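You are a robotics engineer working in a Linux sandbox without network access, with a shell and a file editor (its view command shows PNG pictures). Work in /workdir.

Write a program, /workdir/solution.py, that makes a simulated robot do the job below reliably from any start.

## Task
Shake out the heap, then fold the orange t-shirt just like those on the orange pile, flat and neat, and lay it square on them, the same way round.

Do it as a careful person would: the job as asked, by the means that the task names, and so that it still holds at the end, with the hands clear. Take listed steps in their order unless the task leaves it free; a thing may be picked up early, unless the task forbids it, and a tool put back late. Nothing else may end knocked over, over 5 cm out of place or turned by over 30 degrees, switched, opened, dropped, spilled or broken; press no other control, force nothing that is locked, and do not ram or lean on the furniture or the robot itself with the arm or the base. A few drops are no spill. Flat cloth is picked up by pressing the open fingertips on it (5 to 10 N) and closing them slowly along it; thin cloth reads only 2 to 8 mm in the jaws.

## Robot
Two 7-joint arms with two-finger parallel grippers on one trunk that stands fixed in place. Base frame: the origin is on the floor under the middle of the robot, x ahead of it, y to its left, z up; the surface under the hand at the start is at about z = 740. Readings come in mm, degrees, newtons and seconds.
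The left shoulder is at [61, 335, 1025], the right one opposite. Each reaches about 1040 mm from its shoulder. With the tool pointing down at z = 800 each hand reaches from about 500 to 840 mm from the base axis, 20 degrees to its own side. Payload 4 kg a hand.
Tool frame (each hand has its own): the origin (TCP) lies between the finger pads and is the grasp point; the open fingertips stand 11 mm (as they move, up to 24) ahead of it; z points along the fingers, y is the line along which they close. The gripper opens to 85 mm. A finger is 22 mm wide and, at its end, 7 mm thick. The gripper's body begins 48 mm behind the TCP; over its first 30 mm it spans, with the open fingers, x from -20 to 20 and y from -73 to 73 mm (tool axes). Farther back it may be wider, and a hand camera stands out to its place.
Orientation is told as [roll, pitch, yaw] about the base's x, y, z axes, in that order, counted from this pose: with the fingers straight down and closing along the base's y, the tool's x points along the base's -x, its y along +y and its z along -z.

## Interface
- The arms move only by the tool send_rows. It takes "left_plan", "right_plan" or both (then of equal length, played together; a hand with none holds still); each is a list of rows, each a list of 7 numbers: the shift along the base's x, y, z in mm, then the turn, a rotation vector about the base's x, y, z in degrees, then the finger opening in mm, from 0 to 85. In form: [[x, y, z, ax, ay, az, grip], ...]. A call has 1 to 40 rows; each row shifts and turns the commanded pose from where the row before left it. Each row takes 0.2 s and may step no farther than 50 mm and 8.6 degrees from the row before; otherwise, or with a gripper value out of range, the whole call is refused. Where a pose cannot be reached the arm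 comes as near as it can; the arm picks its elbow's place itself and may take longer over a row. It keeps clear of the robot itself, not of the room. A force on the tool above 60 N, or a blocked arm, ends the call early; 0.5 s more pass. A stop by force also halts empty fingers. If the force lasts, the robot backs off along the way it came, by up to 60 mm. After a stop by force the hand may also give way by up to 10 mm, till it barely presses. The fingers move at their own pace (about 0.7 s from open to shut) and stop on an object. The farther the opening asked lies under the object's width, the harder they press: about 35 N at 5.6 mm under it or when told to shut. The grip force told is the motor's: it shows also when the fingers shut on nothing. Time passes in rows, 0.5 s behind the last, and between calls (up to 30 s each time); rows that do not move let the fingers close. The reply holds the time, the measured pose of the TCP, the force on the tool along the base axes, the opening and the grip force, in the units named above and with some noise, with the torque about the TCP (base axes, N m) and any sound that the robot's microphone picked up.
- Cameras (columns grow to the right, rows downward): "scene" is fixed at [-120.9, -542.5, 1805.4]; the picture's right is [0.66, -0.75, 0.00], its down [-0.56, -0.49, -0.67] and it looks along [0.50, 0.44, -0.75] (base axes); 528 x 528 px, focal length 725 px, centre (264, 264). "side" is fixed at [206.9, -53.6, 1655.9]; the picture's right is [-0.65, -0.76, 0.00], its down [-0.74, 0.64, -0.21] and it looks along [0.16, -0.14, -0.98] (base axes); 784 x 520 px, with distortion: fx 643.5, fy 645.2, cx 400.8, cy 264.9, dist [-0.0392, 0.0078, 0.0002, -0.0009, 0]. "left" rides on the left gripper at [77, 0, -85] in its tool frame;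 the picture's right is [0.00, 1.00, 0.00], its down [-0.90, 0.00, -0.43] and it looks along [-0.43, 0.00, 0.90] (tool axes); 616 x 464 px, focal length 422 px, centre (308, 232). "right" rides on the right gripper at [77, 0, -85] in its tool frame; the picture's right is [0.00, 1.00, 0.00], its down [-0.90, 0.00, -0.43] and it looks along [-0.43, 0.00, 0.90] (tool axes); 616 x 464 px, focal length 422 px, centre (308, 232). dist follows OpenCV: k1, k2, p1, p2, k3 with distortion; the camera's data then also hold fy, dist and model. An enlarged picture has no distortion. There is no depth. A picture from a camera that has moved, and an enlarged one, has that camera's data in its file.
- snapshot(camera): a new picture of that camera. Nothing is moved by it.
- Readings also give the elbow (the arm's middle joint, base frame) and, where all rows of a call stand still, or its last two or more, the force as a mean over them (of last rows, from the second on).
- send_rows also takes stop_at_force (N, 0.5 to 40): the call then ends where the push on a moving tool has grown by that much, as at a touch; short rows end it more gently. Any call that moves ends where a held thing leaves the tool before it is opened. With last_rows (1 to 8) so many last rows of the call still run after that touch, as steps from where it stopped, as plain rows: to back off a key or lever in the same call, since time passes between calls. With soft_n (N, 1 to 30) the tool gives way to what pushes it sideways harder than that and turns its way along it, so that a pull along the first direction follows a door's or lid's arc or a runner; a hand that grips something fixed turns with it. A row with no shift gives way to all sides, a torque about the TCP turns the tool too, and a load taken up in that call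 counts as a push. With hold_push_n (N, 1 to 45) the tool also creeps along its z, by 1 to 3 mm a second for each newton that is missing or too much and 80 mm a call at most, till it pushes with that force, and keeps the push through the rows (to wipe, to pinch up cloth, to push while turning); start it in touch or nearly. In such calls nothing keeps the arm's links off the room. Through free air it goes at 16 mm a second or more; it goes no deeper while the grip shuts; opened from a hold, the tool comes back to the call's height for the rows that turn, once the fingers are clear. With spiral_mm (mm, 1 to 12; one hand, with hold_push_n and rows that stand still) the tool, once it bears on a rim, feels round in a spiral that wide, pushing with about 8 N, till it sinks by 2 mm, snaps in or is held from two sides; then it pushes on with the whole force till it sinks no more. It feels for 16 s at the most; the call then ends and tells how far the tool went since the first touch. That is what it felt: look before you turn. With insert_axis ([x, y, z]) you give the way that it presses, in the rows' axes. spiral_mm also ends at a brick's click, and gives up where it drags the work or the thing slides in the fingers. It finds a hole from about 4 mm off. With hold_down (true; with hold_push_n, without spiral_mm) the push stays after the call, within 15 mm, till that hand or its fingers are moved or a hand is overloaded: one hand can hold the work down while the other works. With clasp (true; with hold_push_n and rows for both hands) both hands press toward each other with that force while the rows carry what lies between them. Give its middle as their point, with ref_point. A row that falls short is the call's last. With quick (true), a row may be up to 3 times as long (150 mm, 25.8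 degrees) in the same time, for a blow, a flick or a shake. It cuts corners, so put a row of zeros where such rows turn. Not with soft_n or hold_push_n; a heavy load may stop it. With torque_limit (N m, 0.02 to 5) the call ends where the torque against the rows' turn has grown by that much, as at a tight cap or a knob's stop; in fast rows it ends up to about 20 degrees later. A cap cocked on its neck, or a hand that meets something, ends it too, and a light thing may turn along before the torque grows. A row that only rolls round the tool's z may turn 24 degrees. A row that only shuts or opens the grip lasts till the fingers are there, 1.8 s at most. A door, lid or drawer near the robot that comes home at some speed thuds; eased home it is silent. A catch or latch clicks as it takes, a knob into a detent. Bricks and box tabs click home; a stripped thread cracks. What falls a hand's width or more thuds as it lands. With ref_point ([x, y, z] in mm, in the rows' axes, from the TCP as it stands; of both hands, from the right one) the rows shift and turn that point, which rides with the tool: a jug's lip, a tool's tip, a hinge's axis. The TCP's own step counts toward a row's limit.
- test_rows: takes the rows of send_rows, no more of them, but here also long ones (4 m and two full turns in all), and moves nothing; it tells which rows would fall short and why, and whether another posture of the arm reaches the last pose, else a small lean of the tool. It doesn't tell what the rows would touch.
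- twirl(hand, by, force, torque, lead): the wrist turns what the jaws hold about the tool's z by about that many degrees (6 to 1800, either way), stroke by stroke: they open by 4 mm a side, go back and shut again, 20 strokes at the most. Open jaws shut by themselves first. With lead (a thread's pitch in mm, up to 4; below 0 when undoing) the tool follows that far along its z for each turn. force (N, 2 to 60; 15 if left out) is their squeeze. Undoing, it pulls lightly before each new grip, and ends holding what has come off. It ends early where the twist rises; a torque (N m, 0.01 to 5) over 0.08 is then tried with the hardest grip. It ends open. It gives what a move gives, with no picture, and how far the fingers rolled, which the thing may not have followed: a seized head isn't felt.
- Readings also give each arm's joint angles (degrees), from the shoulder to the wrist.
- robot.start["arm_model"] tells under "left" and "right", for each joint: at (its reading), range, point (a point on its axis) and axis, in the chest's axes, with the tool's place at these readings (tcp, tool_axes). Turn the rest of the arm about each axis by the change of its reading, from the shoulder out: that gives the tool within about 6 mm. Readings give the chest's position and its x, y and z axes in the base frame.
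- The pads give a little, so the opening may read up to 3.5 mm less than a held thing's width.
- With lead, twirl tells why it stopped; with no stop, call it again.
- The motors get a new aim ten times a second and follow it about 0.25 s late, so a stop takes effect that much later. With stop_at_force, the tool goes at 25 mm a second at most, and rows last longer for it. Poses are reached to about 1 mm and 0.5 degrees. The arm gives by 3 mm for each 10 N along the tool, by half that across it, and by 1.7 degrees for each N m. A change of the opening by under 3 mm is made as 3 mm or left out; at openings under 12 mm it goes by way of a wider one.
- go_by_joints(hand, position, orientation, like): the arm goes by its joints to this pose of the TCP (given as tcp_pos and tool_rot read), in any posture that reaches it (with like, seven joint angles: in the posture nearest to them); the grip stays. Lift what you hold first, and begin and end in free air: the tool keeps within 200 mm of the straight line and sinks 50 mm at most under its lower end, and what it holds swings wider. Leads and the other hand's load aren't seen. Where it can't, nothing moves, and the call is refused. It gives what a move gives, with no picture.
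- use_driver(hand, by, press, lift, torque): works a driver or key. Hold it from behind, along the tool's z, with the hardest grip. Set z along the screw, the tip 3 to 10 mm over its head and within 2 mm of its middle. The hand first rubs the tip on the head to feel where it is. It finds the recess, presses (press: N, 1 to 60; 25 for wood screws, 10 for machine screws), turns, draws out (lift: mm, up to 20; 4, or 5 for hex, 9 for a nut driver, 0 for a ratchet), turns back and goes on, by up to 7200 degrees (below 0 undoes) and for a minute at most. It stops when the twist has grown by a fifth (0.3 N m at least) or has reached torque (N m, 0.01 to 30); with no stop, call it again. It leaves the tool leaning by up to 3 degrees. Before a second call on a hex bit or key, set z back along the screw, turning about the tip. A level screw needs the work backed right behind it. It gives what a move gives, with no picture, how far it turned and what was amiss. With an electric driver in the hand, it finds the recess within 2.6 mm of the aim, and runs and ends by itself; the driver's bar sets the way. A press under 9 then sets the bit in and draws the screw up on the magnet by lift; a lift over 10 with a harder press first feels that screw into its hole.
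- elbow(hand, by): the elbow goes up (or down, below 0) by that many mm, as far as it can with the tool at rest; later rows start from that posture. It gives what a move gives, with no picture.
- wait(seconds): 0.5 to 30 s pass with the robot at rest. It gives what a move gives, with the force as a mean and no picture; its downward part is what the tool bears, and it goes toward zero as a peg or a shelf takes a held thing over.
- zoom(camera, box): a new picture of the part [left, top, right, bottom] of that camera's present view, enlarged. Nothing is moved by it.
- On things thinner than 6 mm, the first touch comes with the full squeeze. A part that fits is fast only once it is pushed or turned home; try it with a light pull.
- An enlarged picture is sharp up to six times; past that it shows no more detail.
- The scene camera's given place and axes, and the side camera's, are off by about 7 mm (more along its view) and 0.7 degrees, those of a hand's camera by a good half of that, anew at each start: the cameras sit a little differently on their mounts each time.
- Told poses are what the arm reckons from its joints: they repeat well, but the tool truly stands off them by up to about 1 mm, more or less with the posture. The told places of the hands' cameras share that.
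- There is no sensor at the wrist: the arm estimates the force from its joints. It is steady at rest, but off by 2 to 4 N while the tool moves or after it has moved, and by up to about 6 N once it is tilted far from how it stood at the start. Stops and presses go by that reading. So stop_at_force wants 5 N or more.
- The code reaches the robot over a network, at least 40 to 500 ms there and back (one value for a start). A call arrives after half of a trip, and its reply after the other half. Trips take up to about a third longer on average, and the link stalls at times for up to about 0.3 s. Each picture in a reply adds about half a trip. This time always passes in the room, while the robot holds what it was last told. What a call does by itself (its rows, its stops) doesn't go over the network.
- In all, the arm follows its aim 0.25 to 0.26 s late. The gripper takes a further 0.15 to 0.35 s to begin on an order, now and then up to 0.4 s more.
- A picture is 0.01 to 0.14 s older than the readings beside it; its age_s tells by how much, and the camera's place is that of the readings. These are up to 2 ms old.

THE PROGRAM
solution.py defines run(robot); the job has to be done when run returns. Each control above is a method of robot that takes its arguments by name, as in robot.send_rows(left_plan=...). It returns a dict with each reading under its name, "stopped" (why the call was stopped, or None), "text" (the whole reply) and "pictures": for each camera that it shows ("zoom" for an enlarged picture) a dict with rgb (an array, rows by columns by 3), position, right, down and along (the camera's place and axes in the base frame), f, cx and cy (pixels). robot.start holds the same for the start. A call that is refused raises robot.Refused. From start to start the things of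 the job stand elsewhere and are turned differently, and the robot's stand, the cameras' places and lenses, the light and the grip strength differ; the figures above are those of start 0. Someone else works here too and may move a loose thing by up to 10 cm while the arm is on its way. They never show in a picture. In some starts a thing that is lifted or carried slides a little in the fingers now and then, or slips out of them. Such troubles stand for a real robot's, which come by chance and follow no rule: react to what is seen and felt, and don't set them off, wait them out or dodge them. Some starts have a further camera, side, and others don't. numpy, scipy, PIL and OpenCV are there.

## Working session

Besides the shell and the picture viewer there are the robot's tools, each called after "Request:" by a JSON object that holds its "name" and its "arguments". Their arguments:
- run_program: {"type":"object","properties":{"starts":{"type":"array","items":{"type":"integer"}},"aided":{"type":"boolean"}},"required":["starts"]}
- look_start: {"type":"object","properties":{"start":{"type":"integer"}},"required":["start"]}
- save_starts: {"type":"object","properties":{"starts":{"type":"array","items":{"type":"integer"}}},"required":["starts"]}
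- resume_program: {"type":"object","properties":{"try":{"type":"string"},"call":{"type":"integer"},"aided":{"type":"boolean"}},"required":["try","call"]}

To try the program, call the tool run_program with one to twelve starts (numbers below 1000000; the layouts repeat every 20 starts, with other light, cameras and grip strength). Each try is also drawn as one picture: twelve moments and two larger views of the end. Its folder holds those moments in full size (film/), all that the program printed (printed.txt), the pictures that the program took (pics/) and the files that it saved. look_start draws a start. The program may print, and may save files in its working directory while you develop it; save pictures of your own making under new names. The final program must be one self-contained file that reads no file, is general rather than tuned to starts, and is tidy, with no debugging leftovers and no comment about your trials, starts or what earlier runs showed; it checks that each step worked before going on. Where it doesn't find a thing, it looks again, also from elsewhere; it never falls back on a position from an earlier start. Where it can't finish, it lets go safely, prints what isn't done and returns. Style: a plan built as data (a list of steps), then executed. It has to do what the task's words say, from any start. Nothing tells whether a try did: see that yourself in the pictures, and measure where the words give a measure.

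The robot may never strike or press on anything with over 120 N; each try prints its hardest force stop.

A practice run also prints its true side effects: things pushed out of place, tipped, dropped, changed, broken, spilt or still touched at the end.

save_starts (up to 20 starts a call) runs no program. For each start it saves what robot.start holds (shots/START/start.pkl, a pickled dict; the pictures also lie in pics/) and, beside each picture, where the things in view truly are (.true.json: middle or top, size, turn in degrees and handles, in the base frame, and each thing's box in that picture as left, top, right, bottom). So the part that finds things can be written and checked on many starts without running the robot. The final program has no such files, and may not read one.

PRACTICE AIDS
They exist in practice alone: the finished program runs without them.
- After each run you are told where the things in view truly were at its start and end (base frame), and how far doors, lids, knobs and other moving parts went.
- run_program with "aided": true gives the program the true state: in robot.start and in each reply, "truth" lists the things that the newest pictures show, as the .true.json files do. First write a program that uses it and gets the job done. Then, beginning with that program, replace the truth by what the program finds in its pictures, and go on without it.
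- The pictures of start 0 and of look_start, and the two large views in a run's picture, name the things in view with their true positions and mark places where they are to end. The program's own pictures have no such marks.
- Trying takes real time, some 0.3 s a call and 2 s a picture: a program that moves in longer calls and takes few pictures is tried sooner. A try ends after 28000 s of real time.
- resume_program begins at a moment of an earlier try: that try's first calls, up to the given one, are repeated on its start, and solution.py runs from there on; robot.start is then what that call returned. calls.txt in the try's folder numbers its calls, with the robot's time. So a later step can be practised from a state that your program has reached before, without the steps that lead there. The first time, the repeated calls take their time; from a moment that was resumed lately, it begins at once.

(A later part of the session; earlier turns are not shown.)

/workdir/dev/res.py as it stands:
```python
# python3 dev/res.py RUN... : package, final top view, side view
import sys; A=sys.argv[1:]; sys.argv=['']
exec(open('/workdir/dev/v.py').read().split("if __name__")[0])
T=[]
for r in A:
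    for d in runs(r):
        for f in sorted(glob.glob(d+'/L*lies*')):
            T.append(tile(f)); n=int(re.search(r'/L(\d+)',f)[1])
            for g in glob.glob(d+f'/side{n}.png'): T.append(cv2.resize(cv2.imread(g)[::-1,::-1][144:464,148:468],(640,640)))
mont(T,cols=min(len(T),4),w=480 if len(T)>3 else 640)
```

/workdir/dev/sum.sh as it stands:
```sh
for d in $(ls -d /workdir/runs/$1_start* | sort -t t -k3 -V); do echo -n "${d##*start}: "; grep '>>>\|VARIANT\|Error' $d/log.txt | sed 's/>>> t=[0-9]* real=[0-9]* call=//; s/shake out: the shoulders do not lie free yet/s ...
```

```bash
cd /workdir; bash dev/sum.sh 032; python3 dev/res.py 032
```

```text
20: 42 survey+;48 find the shirt+;64 s;83 s;102 s;122 s;141 s;162 s;181 s;203 s;222 shake out+;238 lay flat: it does not lie spread;258 shake out+;275 lay flat+;288 fold far side+;301 fold near side+;314 fold in half+;335 stack+;
21: 47 survey+;53 find the shirt+;69 s;93 s;120 s;145 s;169 s;194 shake out+;210 lay flat: the hem or the collar is turned under;238 shake out+;254 lay flat+;267 fold far side+;280 fold near side+;288 fold in half: the fingers shut on nothing;294 find the shirt+;319 s;346 s;370 s;0 ND;
22: 47 survey+;53 find the shirt+;69 s;94 s;134 shake out+;149 lay flat+;163 fold far side+;176 fold near side+;189 fold in half+;210 stack: it sticks out;242 find the shirt+;269 s;295 s;319 shake out+;335 lay flat+;348 fold far side+;362 fold near side+;368 fold in half: the fingers shut on nothing;374 find the shirt+;397 s;421 s;0 ND;
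23: 47 survey+;53 find the shirt+;69 s;97 s;122 shake out+;138 lay flat: it does not lie spread;165 shake out+;182 lay flat+;195 fold far side+;209 fold near side+;222 fold in half+;242 stack+;
25: 47 survey+;53 find the shirt+;69 s;94 shake out+;110 lay flat: a sleeve is hidden;136 shake out+;152 lay flat+;165 fold far side+;178 fold near side+;191 fold in half: the folded shirt measures 188 by 230;207 s;222 s;250 s;275 shake out+;291 lay flat+;304 fold far side+;317 fold near side+;330 fold in half: the folded shirt measures 194 by 237;346 s;370 s;0 ND;
26: 42 survey+;48 find the shirt+;63 s;90 s;113 s;140 s;164 s;188 s;213 shake out+;229 lay flat+;242 fold far side+;255 fold near side+;268 fold in half+;289 stack: it does not lie square on the pile;321 find the shirt+;344 s;373 s;0 ND;
29: 42 survey+;48 find the shirt+;64 s;89 s;113 shake out+;129 lay flat: it does not lie spread;155 s;179 s;203 s;228 s;254 s;279 shake out+;294 lay flat: the hem or the collar is turned under;319 shake out+;335 lay flat: a sleeve is hidden;362 s;0 ND;
30: 47 survey+;53 find the shirt+;68 s;92 s;114 shake out+;129 lay flat: it does not lie spread;157 s;181 shake out+;197 lay flat: it does not lie spread;222 shake out+;239 lay flat+;252 fold far side+;265 fold near side+;278 fold in half+;299 stack: it sticks out;331 find the shirt+;356 s;388 s;0 ND;
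32: 47 survey+;53 find the shirt+;68 s;97 s;124 shake out+;140 lay flat+;153 fold far side+;166 fold near side+;179 fold in half+;200 stack: it sticks out;223 find the shirt: the shirt slipped out of the fingers;229 find the shirt+;245 s;273 s;301 s;326 s;351 s;374 shake out+;0 ND;
33: 57 survey+;63 find the shirt+;78 s;107 s;134 shake out+;150 lay flat+;163 fold far side+;176 fold near side+;189 fold in half+;230 stack: it sticks out;262 find the shirt+;290 s;315 shake out+;330 lay flat: it does not lie spread;354 s;379 s;405 s;431 shake out+;0 ND;
36: 47 survey+;53 find the shirt+;68 s;96 s;122 shake out+;137 lay flat: it does not lie spread;161 s;185 s;211 shake out+;217 lay flat: the fingers shut on nothing;223 find the shirt+;247 s;270 s;298 shake out+;313 lay flat: the hem or the collar is turned under;339 shake out+;356 lay flat+;369 fold far side+;382 fold near side+;395 fold in half: the folded shirt measures 198 by 234;411 s;0 ND;
39: 47 survey+;53 find the shirt+;69 s;94 s;121 shake out+;136 lay flat: the hem or the collar is turned under;158 shake out+;174 lay flat: the hem or the collar is turned under;198 shake out+;214 lay flat+;227 fold far side+;240 fold near side+;253 fold in half+;274 stack+;
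```

View /workdir/dev/o.jpg

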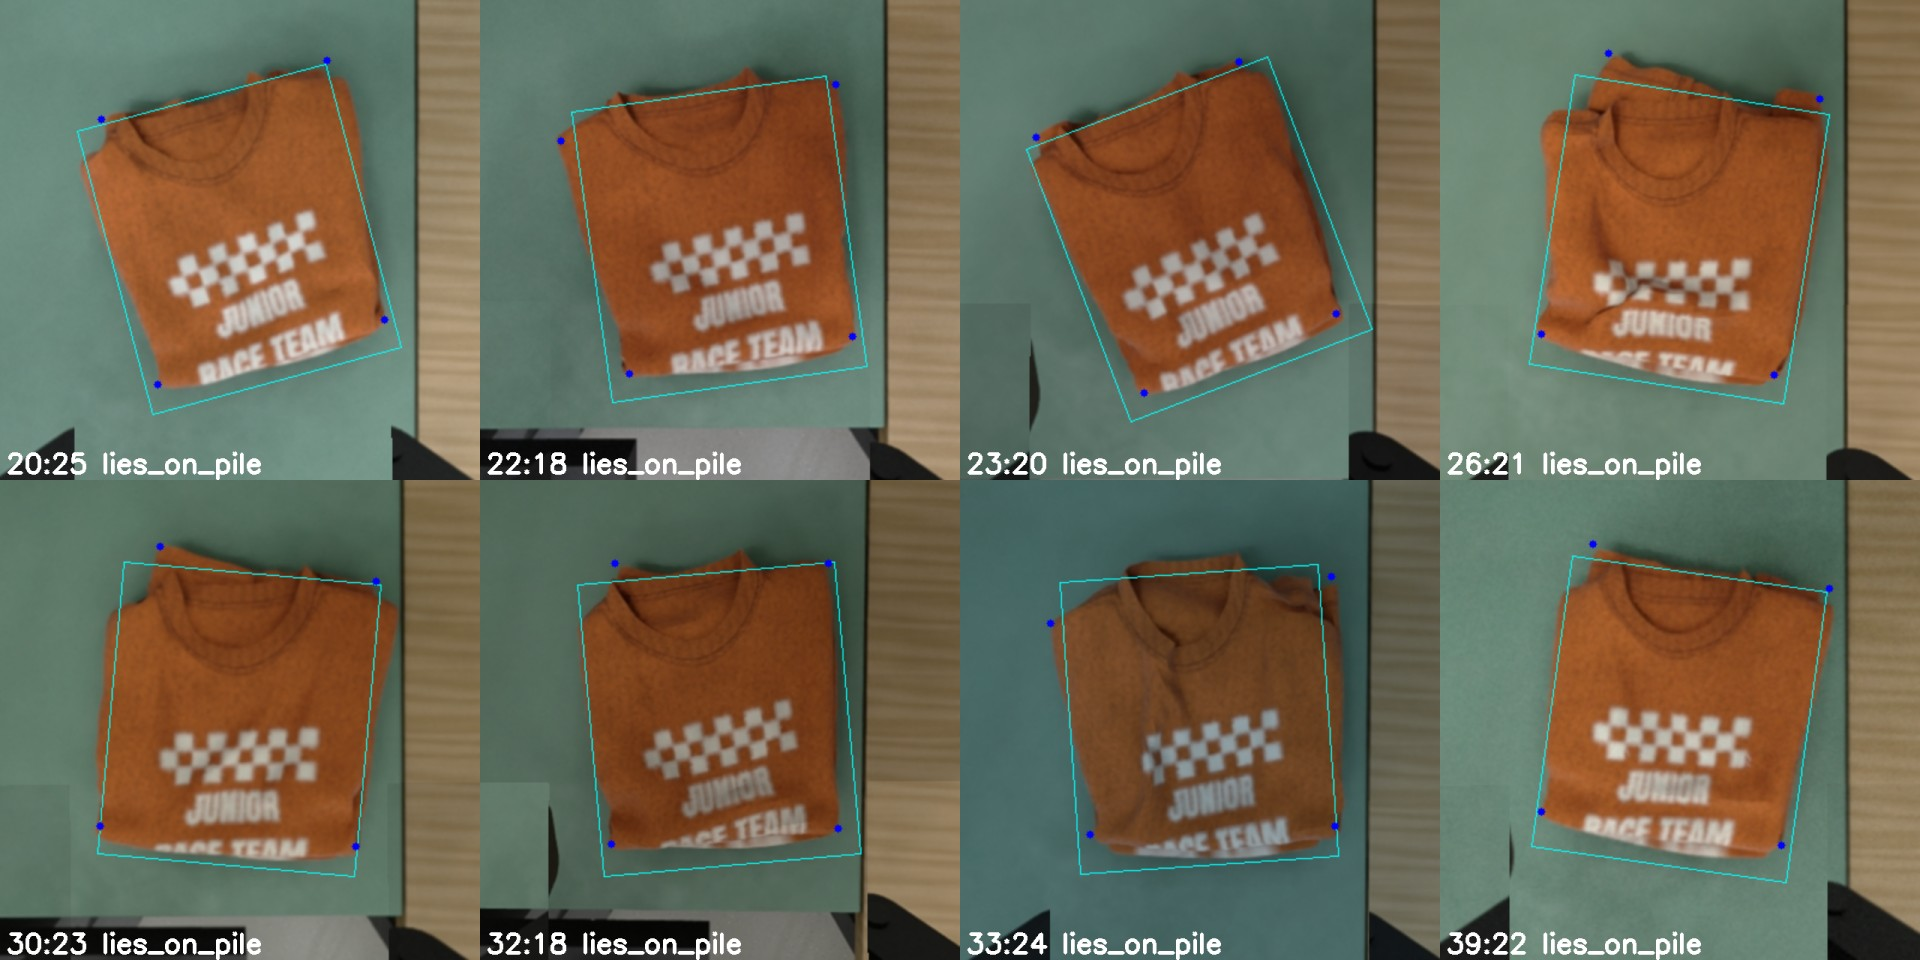

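```bash
cd /workdir; wc -l dev/src/*.py; cat dev/src/a_head.py dev/src/b_vision.py
```

```text
   60 dev/src/a_head.py
   88 dev/src/b_vision.py
  186 dev/src/c_pattern.py
  223 dev/src/d_arms.py
  551 dev/src/e_job.py
 1108 total
"""Shake out a heaped t-shirt, fold it like those on the pile, and lay it on them.

Lengths are in mm and angles in degrees, in the robot's base frame.
"""
from collections import Counter, namedtuple

import cv2
import numpy as np
from scipy.spatial.transform import Rotation

TABLE_Z = 740.0
HANDS = ("left", "right")
SIDE = {"left": 1, "right": -1}


class Setback(Exception):
    """A step did not work; the plan goes on from that step's fallback."""


# ---------------------------------------------------------------- geometry

def unit(v):
    v = np.asarray(v, float)
    return v / max(np.linalg.norm(v), 1e-9)


def heading(v):
    return float(np.degrees(np.arctan2(v[1], v[0])))


def toward(angle):
    return np.array([np.cos(np.radians(angle)), np.sin(np.radians(angle))])


def left_of(v):
    return np.array([-v[1], v[0]])


def turning(angle):
    return np.column_stack([toward(angle), toward(angle + 90)])


def wrap(angle):
    return (angle + 180) % 360 - 180


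def gap(a, b):
    return float(np.linalg.norm(np.asarray(a, float) - b))


class Frame(namedtuple("Frame", "origin axis")):
    """A place on the table: u counts to the right of the axis, v along it."""

    def world(self, u, v):
        return self.origin - left_of(self.axis) * u + self.axis * v

    def local(self, points):
        offset = np.asarray(points, float) - self.origin
        return -offset @ left_of(self.axis), offset @ self.axis


# ---------------------------------------------------------------- pictures

MAP_CORNER = np.array([150.0, -900.0])      # top views have one cell per mm
MAP_X, MAP_Y = np.meshgrid(MAP_CORNER[0] + np.arange(730.0),
                           MAP_CORNER[1] + np.arange(1350.0), indexing="ij")


def top_view(picture, z):
    """The picture as a map of the level plane at height z; black where unseen."""
    offset = np.dstack([MAP_X, MAP_Y, np.full(MAP_X.shape, z)]) - picture["position"]
    depth = np.maximum(offset @ picture["along"], 1.0)
    col = offset @ picture["right"] / depth * picture["f"] + picture["cx"] - 0.5
    row = offset @ picture["down"] / depth * picture["f"] + picture["cy"] - 0.5
    smooth = cv2.GaussianBlur(picture["rgb"].astype(np.float32), (0, 0), 0.7)
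    return cv2.remap(smooth, col.astype(np.float32), row.astype(np.float32), cv2.INTER_LINEAR)


def disc(size):
    return cv2.getStructuringElement(cv2.MORPH_ELLIPSE, (size, size))


def morph(mask, operation, size):
    return cv2.morphologyEx(mask.astype(np.uint8), operation, disc(size)) > 0


def cloth_in(view):
    """Masks of the orange cloth with its print, and of the print alone."""
    red, green, blue = np.moveaxis(view + 3, 2, 0)
    orange = morph((red > 1.45 * green) & (red > 2.0 * blue), cv2.MORPH_OPEN, 3)
    if not orange.any():
        return orange, orange
    pale = (red > 0.88 * green) & (blue > 2.2 * np.median(blue[orange]))
    pale &= (red > 0.7 * np.median(red[orange])) & morph(orange, cv2.MORPH_CLOSE, 31)
    return morph(orange | pale, cv2.MORPH_CLOSE, 5), morph(pale, cv2.MORPH_OPEN, 3)


def signed_distance(mask):
    inside = mask.astype(np.uint8)
    return (cv2.distanceTransform(1 - inside, cv2.DIST_L2, 5)
            - cv2.distanceTransform(inside, cv2.DIST_L2, 5))


def look_up(field, corner, a, b):
    rows = np.clip(np.rint(a - corner[0]), 0, field.shape[0] - 1).astype(int)
    cols = np.clip(np.rint(b - corner[1]), 0, field.shape[1] - 1).astype(int)
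    return field[rows, cols]


class Patch:
    """One connected piece of cloth in a top view."""

    def __init__(self, contour, pale):
        self.mask = cv2.fillPoly(np.zeros(pale.shape, np.uint8), [contour], 1) > 0
        self.outline = contour[:, 0, ::-1] + MAP_CORNER
        self.points = np.argwhere(self.mask) + MAP_CORNER
        self.printed = np.argwhere(self.mask & pale) + MAP_CORNER
        self.area = len(self.points)
        self.centre = self.points.mean(axis=0)
        self.distance = signed_distance(self.mask)
        self.hull = cv2.convexHull(self.outline.astype(np.float32))[:, 0].astype(float)

    def outside(self, x, y):
        """How far points lie outside the patch; below zero inside."""
        return look_up(self.distance, MAP_CORNER, x, y)

    def nearest_edge(self, point):
        return self.outline[np.argmin(np.linalg.norm(self.outline - point, axis=1))]

    def inward(self, point, radius=35):
        """The direction that leads from a point of the outline into the cloth."""
        near = self.points[np.linalg.norm(self.points - point, axis=1) < radius]
        return unit(near.mean(axis=0) - point)

    def corners(self, tolerance):
        return cv2.approxPolyDP(self.hull.astype(np.float32), tolerance, True)[:, 0].astype(float)

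    def bluntness(self, point, radius=70):
        """The share of a disc round a point that the cloth covers: a quarter at a square corner."""
        return (np.linalg.norm(self.points - point, axis=1) < radius).sum() / (np.pi * radius ** 2)


def patches(cloth, pale, least=2500):
    """The pieces of cloth in a mask, largest first."""
    contours = cv2.findContours(cloth.astype(np.uint8), cv2.RETR_EXTERNAL, cv2.CHAIN_APPROX_NONE)[0]
    large = [c for c in contours if cv2.contourArea(c) >= least]
    return [Patch(c, pale) for c in sorted(large, key=cv2.contourArea, reverse=True)]
```

```bash
cd /workdir; cat dev/src/c_pattern.py dev/src/d_arms.py
```

```text
# ---------------------------------------------------------------- the shirt's pattern

# Half of a flat t-shirt: u from the middle line, v from the hem.
HEM_CORNER = (175, 0)
ARMPIT = (175, 292)
CUFF_LOW = (207, 280)
CUFF_TOP = (275, 362)
SHOULDER = (149, 435)
COLLAR_TIP = (52, 474)
NAPE = (25, 455)
CHEST = (0, 328)


def pattern_fields():
    half = np.array([HEM_CORNER, ARMPIT, CUFF_LOW, CUFF_TOP, SHOULDER, COLLAR_TIP, NAPE], float)
    ring = np.vstack([half, half[::-1] * [-1, 1], half[:1]])
    along = np.r_[0, np.cumsum(np.linalg.norm(np.diff(ring, axis=0), axis=1))]
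    steps = np.linspace(0, along[-1], 90, endpoint=False)
    edge = np.column_stack([np.interp(steps, along, ring[:, k]) for k in (0, 1)])
    corner = np.array([-400.0, -120.0])
    mask = cv2.fillPoly(np.zeros((800, 720), np.uint8), [(ring - corner)[:, ::-1].astype(np.int32)], 1)
    return edge, corner, signed_distance(mask)


PATTERN_EDGE, PATTERN_CORNER, PATTERN_DISTANCE = pattern_fields()
PATTERN_MIDDLE = 260.0


class Drapes:
    """Guesses of how the shirt lies: flat but for one straight fold.

    A row holds the place of the pattern's middle, the heading of its collar,
    the fold line (the heading of its normal and its offset from that place),
    and the per cent by which the cloth is drawn out along it and gathered across it.
    """

    def __init__(self, rows):
        self.x, self.y, turn, normal, self.offset, drawn, gathered = np.atleast_2d(rows).T[:, :, None]
        self.ax, self.ay = np.cos(np.radians(turn)), np.sin(np.radians(turn))
        self.nx, self.ny = np.cos(np.radians(normal)), np.sin(np.radians(normal))
        self.long, self.short = 1 + drawn / 100, 1 - gathered / 100

    def beyond(self, x, y):
        return (x - self.x) * self.nx + (y - self.y) * self.ny - self.offset

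    def scaled(self, x, y, along, across):
        slide = ((y - self.y) * self.nx - (x - self.x) * self.ny) * (along - 1)
        rise = self.beyond(x, y) * (across - 1)
        return x - slide * self.ny + rise * self.nx, y + slide * self.nx + rise * self.ny

    def spread(self, u, v):
        v = v - PATTERN_MIDDLE
        return self.scaled(self.x + u * self.ay + v * self.ax, self.y - u * self.ax + v * self.ay,
                           self.long, self.short)

    def folded(self, u, v):
        x, y = self.spread(u, v)
        over = 2 * np.maximum(self.beyond(x, y), 0)
        return x - over * self.nx, y - over * self.ny

    def off_pattern(self, x, y, mirror=1):
        x, y = self.scaled(x, y, 1 / self.long, mirror / self.short)
        dx, dy = x - self.x, y - self.y
        return look_up(PATTERN_DISTANCE, PATTERN_CORNER, dx * self.ay - dy * self.ax,
                       dx * self.ax + dy * self.ay + PATTERN_MIDDLE)

    def misfit(self, patch, cap):
        """Mean distance between the guessed outline and the one that is seen."""
        x, y = patch.outline[::max(len(patch.outline) // 130, 1)].T
        miss = np.maximum(self.beyond(x, y), np.minimum(self.off_pattern(x, y), self.off_pattern(x, y, -1)))
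        spill = np.maximum(patch.outside(*self.folded(*PATTERN_EDGE.T)), 0)
        return np.minimum(np.abs(miss), cap).mean(axis=1) + np.minimum(spill, cap).mean(axis=1)


def refine(rows, cost_of, scale, rounds=30, brood=30):
    """Improve each guess by a random search with shrinking steps."""
    random = np.random.default_rng(0)
    for size in np.geomspace(1, 0.06, rounds):
        steps = random.normal(size=(len(rows), brood, 7)) * scale * size
        steps[:, 0] = 0
        tried = rows[:, None] + steps
        tried[..., 5:] = np.clip(tried[..., 5:], [-6, 0], [2, 14])
        cost = cost_of(Drapes(tried.reshape(-1, 7))).reshape(len(rows), brood)
        rows = tried[np.arange(len(rows)), cost.argmin(axis=1)]
    return rows, cost.min(axis=1)


def first_guesses(patch):
    """Each long side of the hull as the fold, with the pattern at every turn."""
    corners = patch.corners(8)
    rows = [[*patch.centre, 0, 0, 0, 0, 0]]
    for a, b in zip(corners, np.roll(corners, -1, axis=0)):
        if gap(a, b) < 120:
            continue
        along = unit(b - a)
        normal = left_of(along) * np.sign((a - patch.centre) @ left_of(along))
        seen_along, seen_across = patch.hull @ along, patch.hull @ normal
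        for turn in range(0, 360, 5):
            edge = np.vstack(Drapes([0, 0, turn, 0, 0, 0, 0]).spread(*PATTERN_EDGE.T)).T
            slide = (seen_along.min() + seen_along.max() - (edge @ along).min() - (edge @ along).max()) / 2
            rise = seen_across.min() - (edge @ normal).min()
            rows.append([*(along * slide + normal * rise), turn, heading(normal), seen_across.max() - rise, 0, 0])
    return np.array(rows)


class Lie:
    """The best guess of how a patch of cloth lies, and its mean error."""

    def __init__(self, patch):
        self.patch = patch
        rows = first_guesses(patch)
        rows = rows[np.argsort(Drapes(rows).misfit(patch, 40))[:40]]
        rows, cost = refine(rows, lambda drapes: drapes.misfit(patch, 25), [12, 12, 4, 3, 12, 2, 3], 36, 36)
        self.drape, self.error = Drapes(rows[cost.argmin()]), float(cost.min())

    def place(self, u, v):
        return np.ravel(self.drape.folded(u, v))

    def is_bare(self, u, v):
        """Whether a point of the pattern shows at the outline with no other layer there."""
        clearance = self.drape.off_pattern(*self.drape.spread(u, v), -1)[0, 0]
        return clearance > 12 and abs(self.patch.outside(*self.place(u, v))) < 35

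    def shoulders_free(self):
        return self.error < 10.5 and all(self.is_bare(side * 135, 432) for side in (1, -1))


def flat_frame(patch):
    """The frame of an unfolded shirt, from the middle of its hem, and the mean error; sleeves may droop."""
    def frame_of(row):
        return Frame(row[:2] - toward(row[2]) * PATTERN_MIDDLE, toward(row[2]))

    rows = np.array([[*patch.centre, turn, 0, 5000, 0, 0] for turn in range(0, 360, 10)], float)
    rows = rows[np.argsort(Drapes(rows).misfit(patch, 40))[:6]]
    rows, cost = refine(rows, lambda drapes: drapes.misfit(patch, 40), [12, 12, 4, 0, 0, 0, 0], 15)
    rough = rows[cost.argmin()]
    u, v = frame_of(rough).local(patch.outline)
    body = patch.outline[(np.abs(u) < 130) | (v < 250)][::5]
    rows, cost = refine(np.tile(rough, (6, 1)),
                        lambda drapes: np.minimum(np.abs(drapes.off_pattern(*body.T)), 15).mean(axis=1),
                        [10, 10, 3, 0, 0, 0, 0])
    shape = Profile(patch, frame_of(rows[cost.argmin()]))
    hem = np.nanmedian([shape.end(-1, u) for u in range(-110, 111, 22)])
    middle = np.median([shape.side(1, v) - shape.side(-1, v) for v in range(30, 200, 10)]) / 2
    origin = shape.frame.world(middle, hem)
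    return Frame(origin, unit(shape.frame.world(shape.collar(24), NAPE[1]) - origin)), float(cost.min())


class Profile:
    """A patch measured in a frame."""

    def __init__(self, patch, frame):
        self.patch, self.frame = patch, frame
        self.u, self.v = frame.local(patch.outline)

    def side(self, side, v, band=6):
        """How far the cloth reaches from the axis to one side, at v."""
        near = np.abs(self.v - v) <= band
        return float((side * self.u[near]).max()) if near.any() else 0.0

    def end(self, end, u, band=6):
        """The v of the far (1) or near (-1) end of the cloth, at u."""
        near = np.abs(self.u - u) <= band
        return end * float((end * self.v[near]).max()) if near.any() else np.nan

    def collar(self, leeway=40):
        """The u midway between the two tips of the collar, where they show at the far end."""
        def peak(u):
            return self.end(1, u, 3) - (self.end(1, u - 20, 3) + self.end(1, u + 20, 3)) / 2

        places = np.arange(-leeway, leeway + 1, 2)
        fit = [peak(u - COLLAR_TIP[0]) + peak(u + COLLAR_TIP[0]) - abs(u) / 20 for u in places]
        return float(places[np.argmax(np.nan_to_num(fit, nan=-99))])

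    def along_outline(self, start, length, side):
        """Walk a length along the outline from a point, away from the axis; the point reached and its inward normal."""
        ring = self.patch.outline[::4]
        first = int(np.argmin(np.linalg.norm(ring - start, axis=1)))
        ring = np.roll(ring, -first, axis=0)
        if side * self.frame.local(ring[8])[0] < side * self.frame.local(ring[-8])[0]:
            ring = np.roll(ring[::-1], 1, axis=0)
        walked = np.cumsum(np.linalg.norm(np.diff(ring, axis=0), axis=1))
        point = ring[np.searchsorted(walked, length) + 1]
        return point, self.patch.inward(point, 25)


# ---------------------------------------------------------------- the arms

DOWN = np.diag([-1.0, 1.0, -1.0])
TIP = 22.0                  # shut fingertips stand this far ahead of the TCP
WRIST_TO_TIP, UPPER_ARM, FOREARM = 332.0, 421.0, 314.0
WALL_X, SHELF_X, SHELF_Z = 850.0, 575.0, 1415.0
HAND_BULK = [(120, 105, 70), (230, 60, 45), (332, 70, 65)]      # behind the tips: distance, width, height
HOME_YAW = 110.0
HOME_JOINTS = [-25, 15, 0, 100, 0, 65, 100]
LOOK_Z = {"left": 1270.0, "right": 1100.0}      # the left hand watches the shirt, the right one the pile

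# Where fingertips are to be, how the hand is turned about the vertical,
# and how far it leans aside to make room for the other arm.
Spot = namedtuple("Spot", "point z yaw aside", defaults=(0.0,))
# A pinch ends at point. With a sweep direction, one finger stands still there
# and the other comes in from that side; without, both close in evenly.
Pinch = namedtuple("Pinch", "point yaw sweep", defaults=(np.zeros(2),))


def orientation(roll, pitch, yaw):
    return Rotation.from_euler("xyz", [roll, pitch, yaw], degrees=True).as_matrix() @ DOWN


def shoulder_of(hand):
    return np.array([60.0, SIDE[hand] * 335.0, 1025.0])


def lean_for(hand, tip):
    """The least outward lean that suits reach and wrist, and keeps off the wall and its shelf."""
    offset = tip - shoulder_of(hand)
    radius = np.hypot(*offset[:2])
    lean = np.radians(np.arange(-30.0, 86.0))
    out = radius - WRIST_TO_TIP * np.sin(lean)
    up = offset[2] + WRIST_TO_TIP * np.cos(lean)
    span = np.hypot(out, up)
    at_wrist = np.clip((span ** 2 + FOREARM ** 2 - UPPER_ARM ** 2) / (2 * span * FOREARM), -1, 1)
    bend = np.degrees(np.arctan2(up, out) - np.arccos(at_wrist) - lean) + 90
    trouble = np.maximum(span - 712, 0) + np.maximum(260 - span, 0) + 5 * np.maximum(bend - 108, 0)
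    for behind, width, height in HAND_BULK:
        front = tip[0] - behind * np.sin(lean) * offset[0] / radius + width
        top = tip[2] + behind * np.cos(lean) + height
        bracket = SHELF_Z - 0.58 * np.maximum(front - SHELF_X - 50, 0)
        trouble += np.maximum(np.maximum(np.minimum(front - SHELF_X + 15, top - bracket + 15), front - WALL_X + 5), 0)
    return lean[np.argmin(trouble + 1e-3 * np.abs(lean))]


def pose_for(hand, spot):
    """TCP and tool axes that put the fingertips at a spot."""
    tip = np.array([*spot.point, spot.z], float)
    outward = unit([*(tip - shoulder_of(hand))[:2], 0])
    tilt = (Rotation.from_rotvec(np.cross(outward, [0, 0, 1]) * lean_for(hand, tip))
            * Rotation.from_rotvec(-SIDE[hand] * outward * spot.aside, degrees=True))
    axes = tilt.as_matrix() @ orientation(0, 0, spot.yaw)
    return tip - TIP * axes[:, 2], axes


def yaw_closing_along(hand, direction, liked=HOME_YAW + 10):
    """Of the two yaws that close the fingers along a direction, the one nearer to the liked one."""
    yaw = heading(direction) - 90
    return yaw + 180 * round((SIDE[hand] * liked - yaw) / 180)


class Arms:
    def __init__(self, robot):
        self.robot = robot
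        self.now = robot.start
        self.grip = {h: 85.0 if self.opening(h) > 20 else 0.0 for h in HANDS}
        self.sight_error = {h: np.zeros(2) for h in HANDS}      # how far each camera misplaces what lies below it

    def position(self, hand):
        return np.array(self.now[hand + "_tcp_pos"], float)

    def axes(self, hand):
        return orientation(*self.now[hand + "_tool_rot"])

    def opening(self, hand):
        return self.now[hand + "_grip_width"]

    def holds(self, hand):
        return self.grip[hand] == 0 and self.opening(hand) > 0.8

    def spot(self, hand):
        axes = self.axes(hand)
        tip = self.position(hand) + TIP * axes[:, 2]
        x, y, z, w = Rotation.from_matrix(axes @ DOWN).as_quat()
        yaw = SIDE[hand] * 150 + wrap(np.degrees(2 * np.arctan2(z, w)) - SIDE[hand] * 150)
        return Spot(tip[:2], tip[2], yaw)

    def send(self, plans, **options):
        self.now = self.robot.send_rows(**{h + "_plan": rows for h, rows in plans.items()}, **options)
        if self.now["stopped"] and "stop_at_force" not in options:
            raise Setback(self.now["stopped"].split(";")[0])

    def move(self, poses, step=45.0, **options):
        """Go through a list of {hand: (TCP, axes)}; the hands keep pace with each other."""
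        at = {h: (self.position(h), self.axes(h)) for h in poses[0]}
        plans = {h: [] for h in at}
        for goal in poses:
            legs = {h: np.r_[goal[h][0] - at[h][0],
                             Rotation.from_matrix(goal[h][1] @ at[h][1].T).as_rotvec(degrees=True)] for h in at}
            count = int(np.ceil(max(max(np.linalg.norm(d[:3]) / step, np.linalg.norm(d[3:]) / 8, 0.1)
                                    for d in legs.values())))
            for h, leg in legs.items():
                plans[h] += [[*map(float, leg / count), self.grip[h]]] * count
            at = goal
        for first in range(0, len(next(iter(plans.values()))), 40):
            self.send({h: rows[first:first + 40] for h, rows in plans.items()}, **options)
        return max(gap(self.position(h), at[h][0]) for h in at)

    def travel(self, way, step=45.0, within=25.0):
        """Take the fingertips through a list of {hand: Spot}, leaning as the arms need."""
        at = {h: self.spot(h) for h in way[0]}
        poses = []
        for goal in way:
            legs = {h: (np.r_[at[h].point, at[h][1:]], np.r_[goal[h].point, goal[h][1:]]) for h in at}
            count = int(np.ceil(max(max(gap(a[:3], b[:3]) / (2.95 * step), abs(a[3] - b[3]) / 31, 0.1)
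                                    for a, b in legs.values())))
            for share in np.arange(1, count + 1) / count:
                between = {h: a + (b - a) * share for h, (a, b) in legs.items()}
                poses.append({h: pose_for(h, Spot(p[:2], *p[2:])) for h, p in between.items()})
            at = goal
        if self.move(poses, step) > within:
            raise Setback("a hand fell short of its aim")

    def raised(self, hands, by):
        return {h: self.spot(h)._replace(z=self.spot(h).z + by) for h in hands}

    def set_grip(self, hands, width):
        self.grip.update({h: float(width) for h in hands})
        self.send({h: [[0, 0, 0, 0, 0, 0, float(width)]] for h in hands})

    @staticmethod
    def home_spot(hand):
        return Spot(np.array([400.0, SIDE[hand] * 500.0]), 1000.0, SIDE[hand] * HOME_YAW)

    def unwind(self, hand):
        """Go home by the joints if the arm has drifted into an awkward posture."""
        bends = np.array(self.now[hand + "_joint angles"]) - HOME_JOINTS
        position, axes = pose_for(hand, self.home_spot(hand))
        if np.abs(bends).max() < 45 and gap(self.position(hand), position) < 20:
            return
        turn = Rotation.from_matrix(axes @ DOWN).as_euler("xyz", degrees=True)
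        try:
            self.now = self.robot.go_by_joints(hand=hand, position=position.tolist(),
                                               orientation=turn.tolist(), like=HOME_JOINTS)
        except self.robot.Refused:
            pass

    def go_home(self, hands=HANDS):
        self.grip.update({h: 85.0 for h in hands})
        above = {h: self.spot(h)._replace(z=max(self.spot(h).z, 900)) for h in hands}
        self.travel([above, {h: self.home_spot(h) for h in hands}], within=np.inf)
        for hand in hands:
            self.unwind(hand)

    def pinch(self, pinches, width=32.0, push=7.0, floor=TABLE_Z, aside=0.0):
        """Press the open fingertips on the cloth and close them along it."""
        self.grip.update({h: width for h in pinches})
        run_up = {h: p.sweep * (width / 2 - 2) for h, p in pinches.items()}
        self.travel([{h: Spot(p.point + run_up[h] + [0, SIDE[h] * 40 * early], floor + height, p.yaw, aside * early)
                      for h, p in pinches.items()} for early, height in ((1, 150), (0.4, 70), (0, 26))], within=8)
        self.move([{h: (self.position(h) - [0, 0, 37], self.axes(h)) for h in pinches}], 5, stop_at_force=6)
        plans = {}
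        for hand in pinches:
            low_finger = round(abs(self.axes(hand)[2, 1]) * width / 2)
            follow = -np.r_[run_up[hand], low_finger] / 3
            plans[hand] = ([[0, 0, 0, 0, 0, 0, width]] * 7
                           + [[*map(float, follow), 0, 0, 0, width * left / 3] for left in (2, 1, 0)]
                           + [[0] * 7] * 3)
        self.grip.update({h: 0.0 for h in pinches})
        self.send(plans, hold_push_n=push)
        if not all(self.holds(h) for h in pinches):
            self.let_go(pinches)
            raise Setback("the fingers shut on nothing")

    def let_go(self, hands, width=30.0, stroke=(0, 0)):
        """Open and draw back; with a level stroke, the fingers brush the pinched edge down as they open."""
        self.set_grip(hands, 16 if np.any(stroke) else width)
        self.grip.update({h: float(width) for h in hands})
        self.move([{h: (self.position(h) - back * self.axes(h)[:, 2] + [*stroke, lift], self.axes(h))
                    for h in hands} for back, lift in ((0, 4), (45, 10), (45, 80))], 15)

    def check_hold(self, hands):
        if not all(self.holds(h) for h in hands):
            raise Setback("the shirt slipped out of the fingers")

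    def shake(self, hands, across, times=2):
        """Quick strokes up and down, then to and fro along a level direction."""
        bob, sway = np.array([0, 0, 110.0]), np.r_[across, 0] * 70
        strokes = [-bob, bob] * times + [sway, -2 * sway, 2 * sway, -sway] + [0 * bob] * 3
        self.send({h: [[*map(float, s), 0, 0, 0, 0] for s in strokes] for h in hands}, quick=True)
        self.check_hold(hands)

    def span(self):
        return gap(self.spot("left").point, self.spot("right").point)

    def pull_taut(self, longest):
        """Part the hands step by step until the cloth between them begins to pull."""
        apart = unit(self.position("left") - self.position("right"))
        pulls = []
        while self.span() < longest:
            self.send({h: [[*map(float, apart * SIDE[h] * 6), 0, 0, 0, 0]] for h in HANDS})
            self.check_hold(HANDS)
            pulls.append(np.subtract(self.now["right_force"], self.now["left_force"]) @ apart / 2)
            slack = np.clip(np.median(pulls[:3]), -1.0, 0.8)
            if pulls[-1] > slack + 2.8 or (len(pulls) > 1 and np.mean(pulls[-2:]) > slack + 1.7):
                break
        return self.span()

    def look_down(self, hand, point, yaw=180):
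        """Pictures from straight above a point, with the fingers open and shut so that they hide nothing."""
        goal = np.r_[point + 34 * toward(yaw), LOOK_Z[hand]]
        self.grip[hand] = 85.0
        start = self.spot(hand)
        self.travel([{hand: Spot((start.point + goal[:2]) / 2, max(start.z, goal[2] - 120), SIDE[hand] * 150)}],
                    within=np.inf)
        self.move([{hand: (goal, orientation(0, 25, yaw))}])
        pictures = [self.robot.snapshot(camera=hand)["pictures"][hand]]
        self.set_grip([hand], 0)
        pictures.append(self.robot.snapshot(camera=hand)["pictures"][hand])
        error = np.r_[turning(yaw - 180) @ self.sight_error[hand], 0]
        return [{**p, "position": p["position"] - error} for p in pictures]
```

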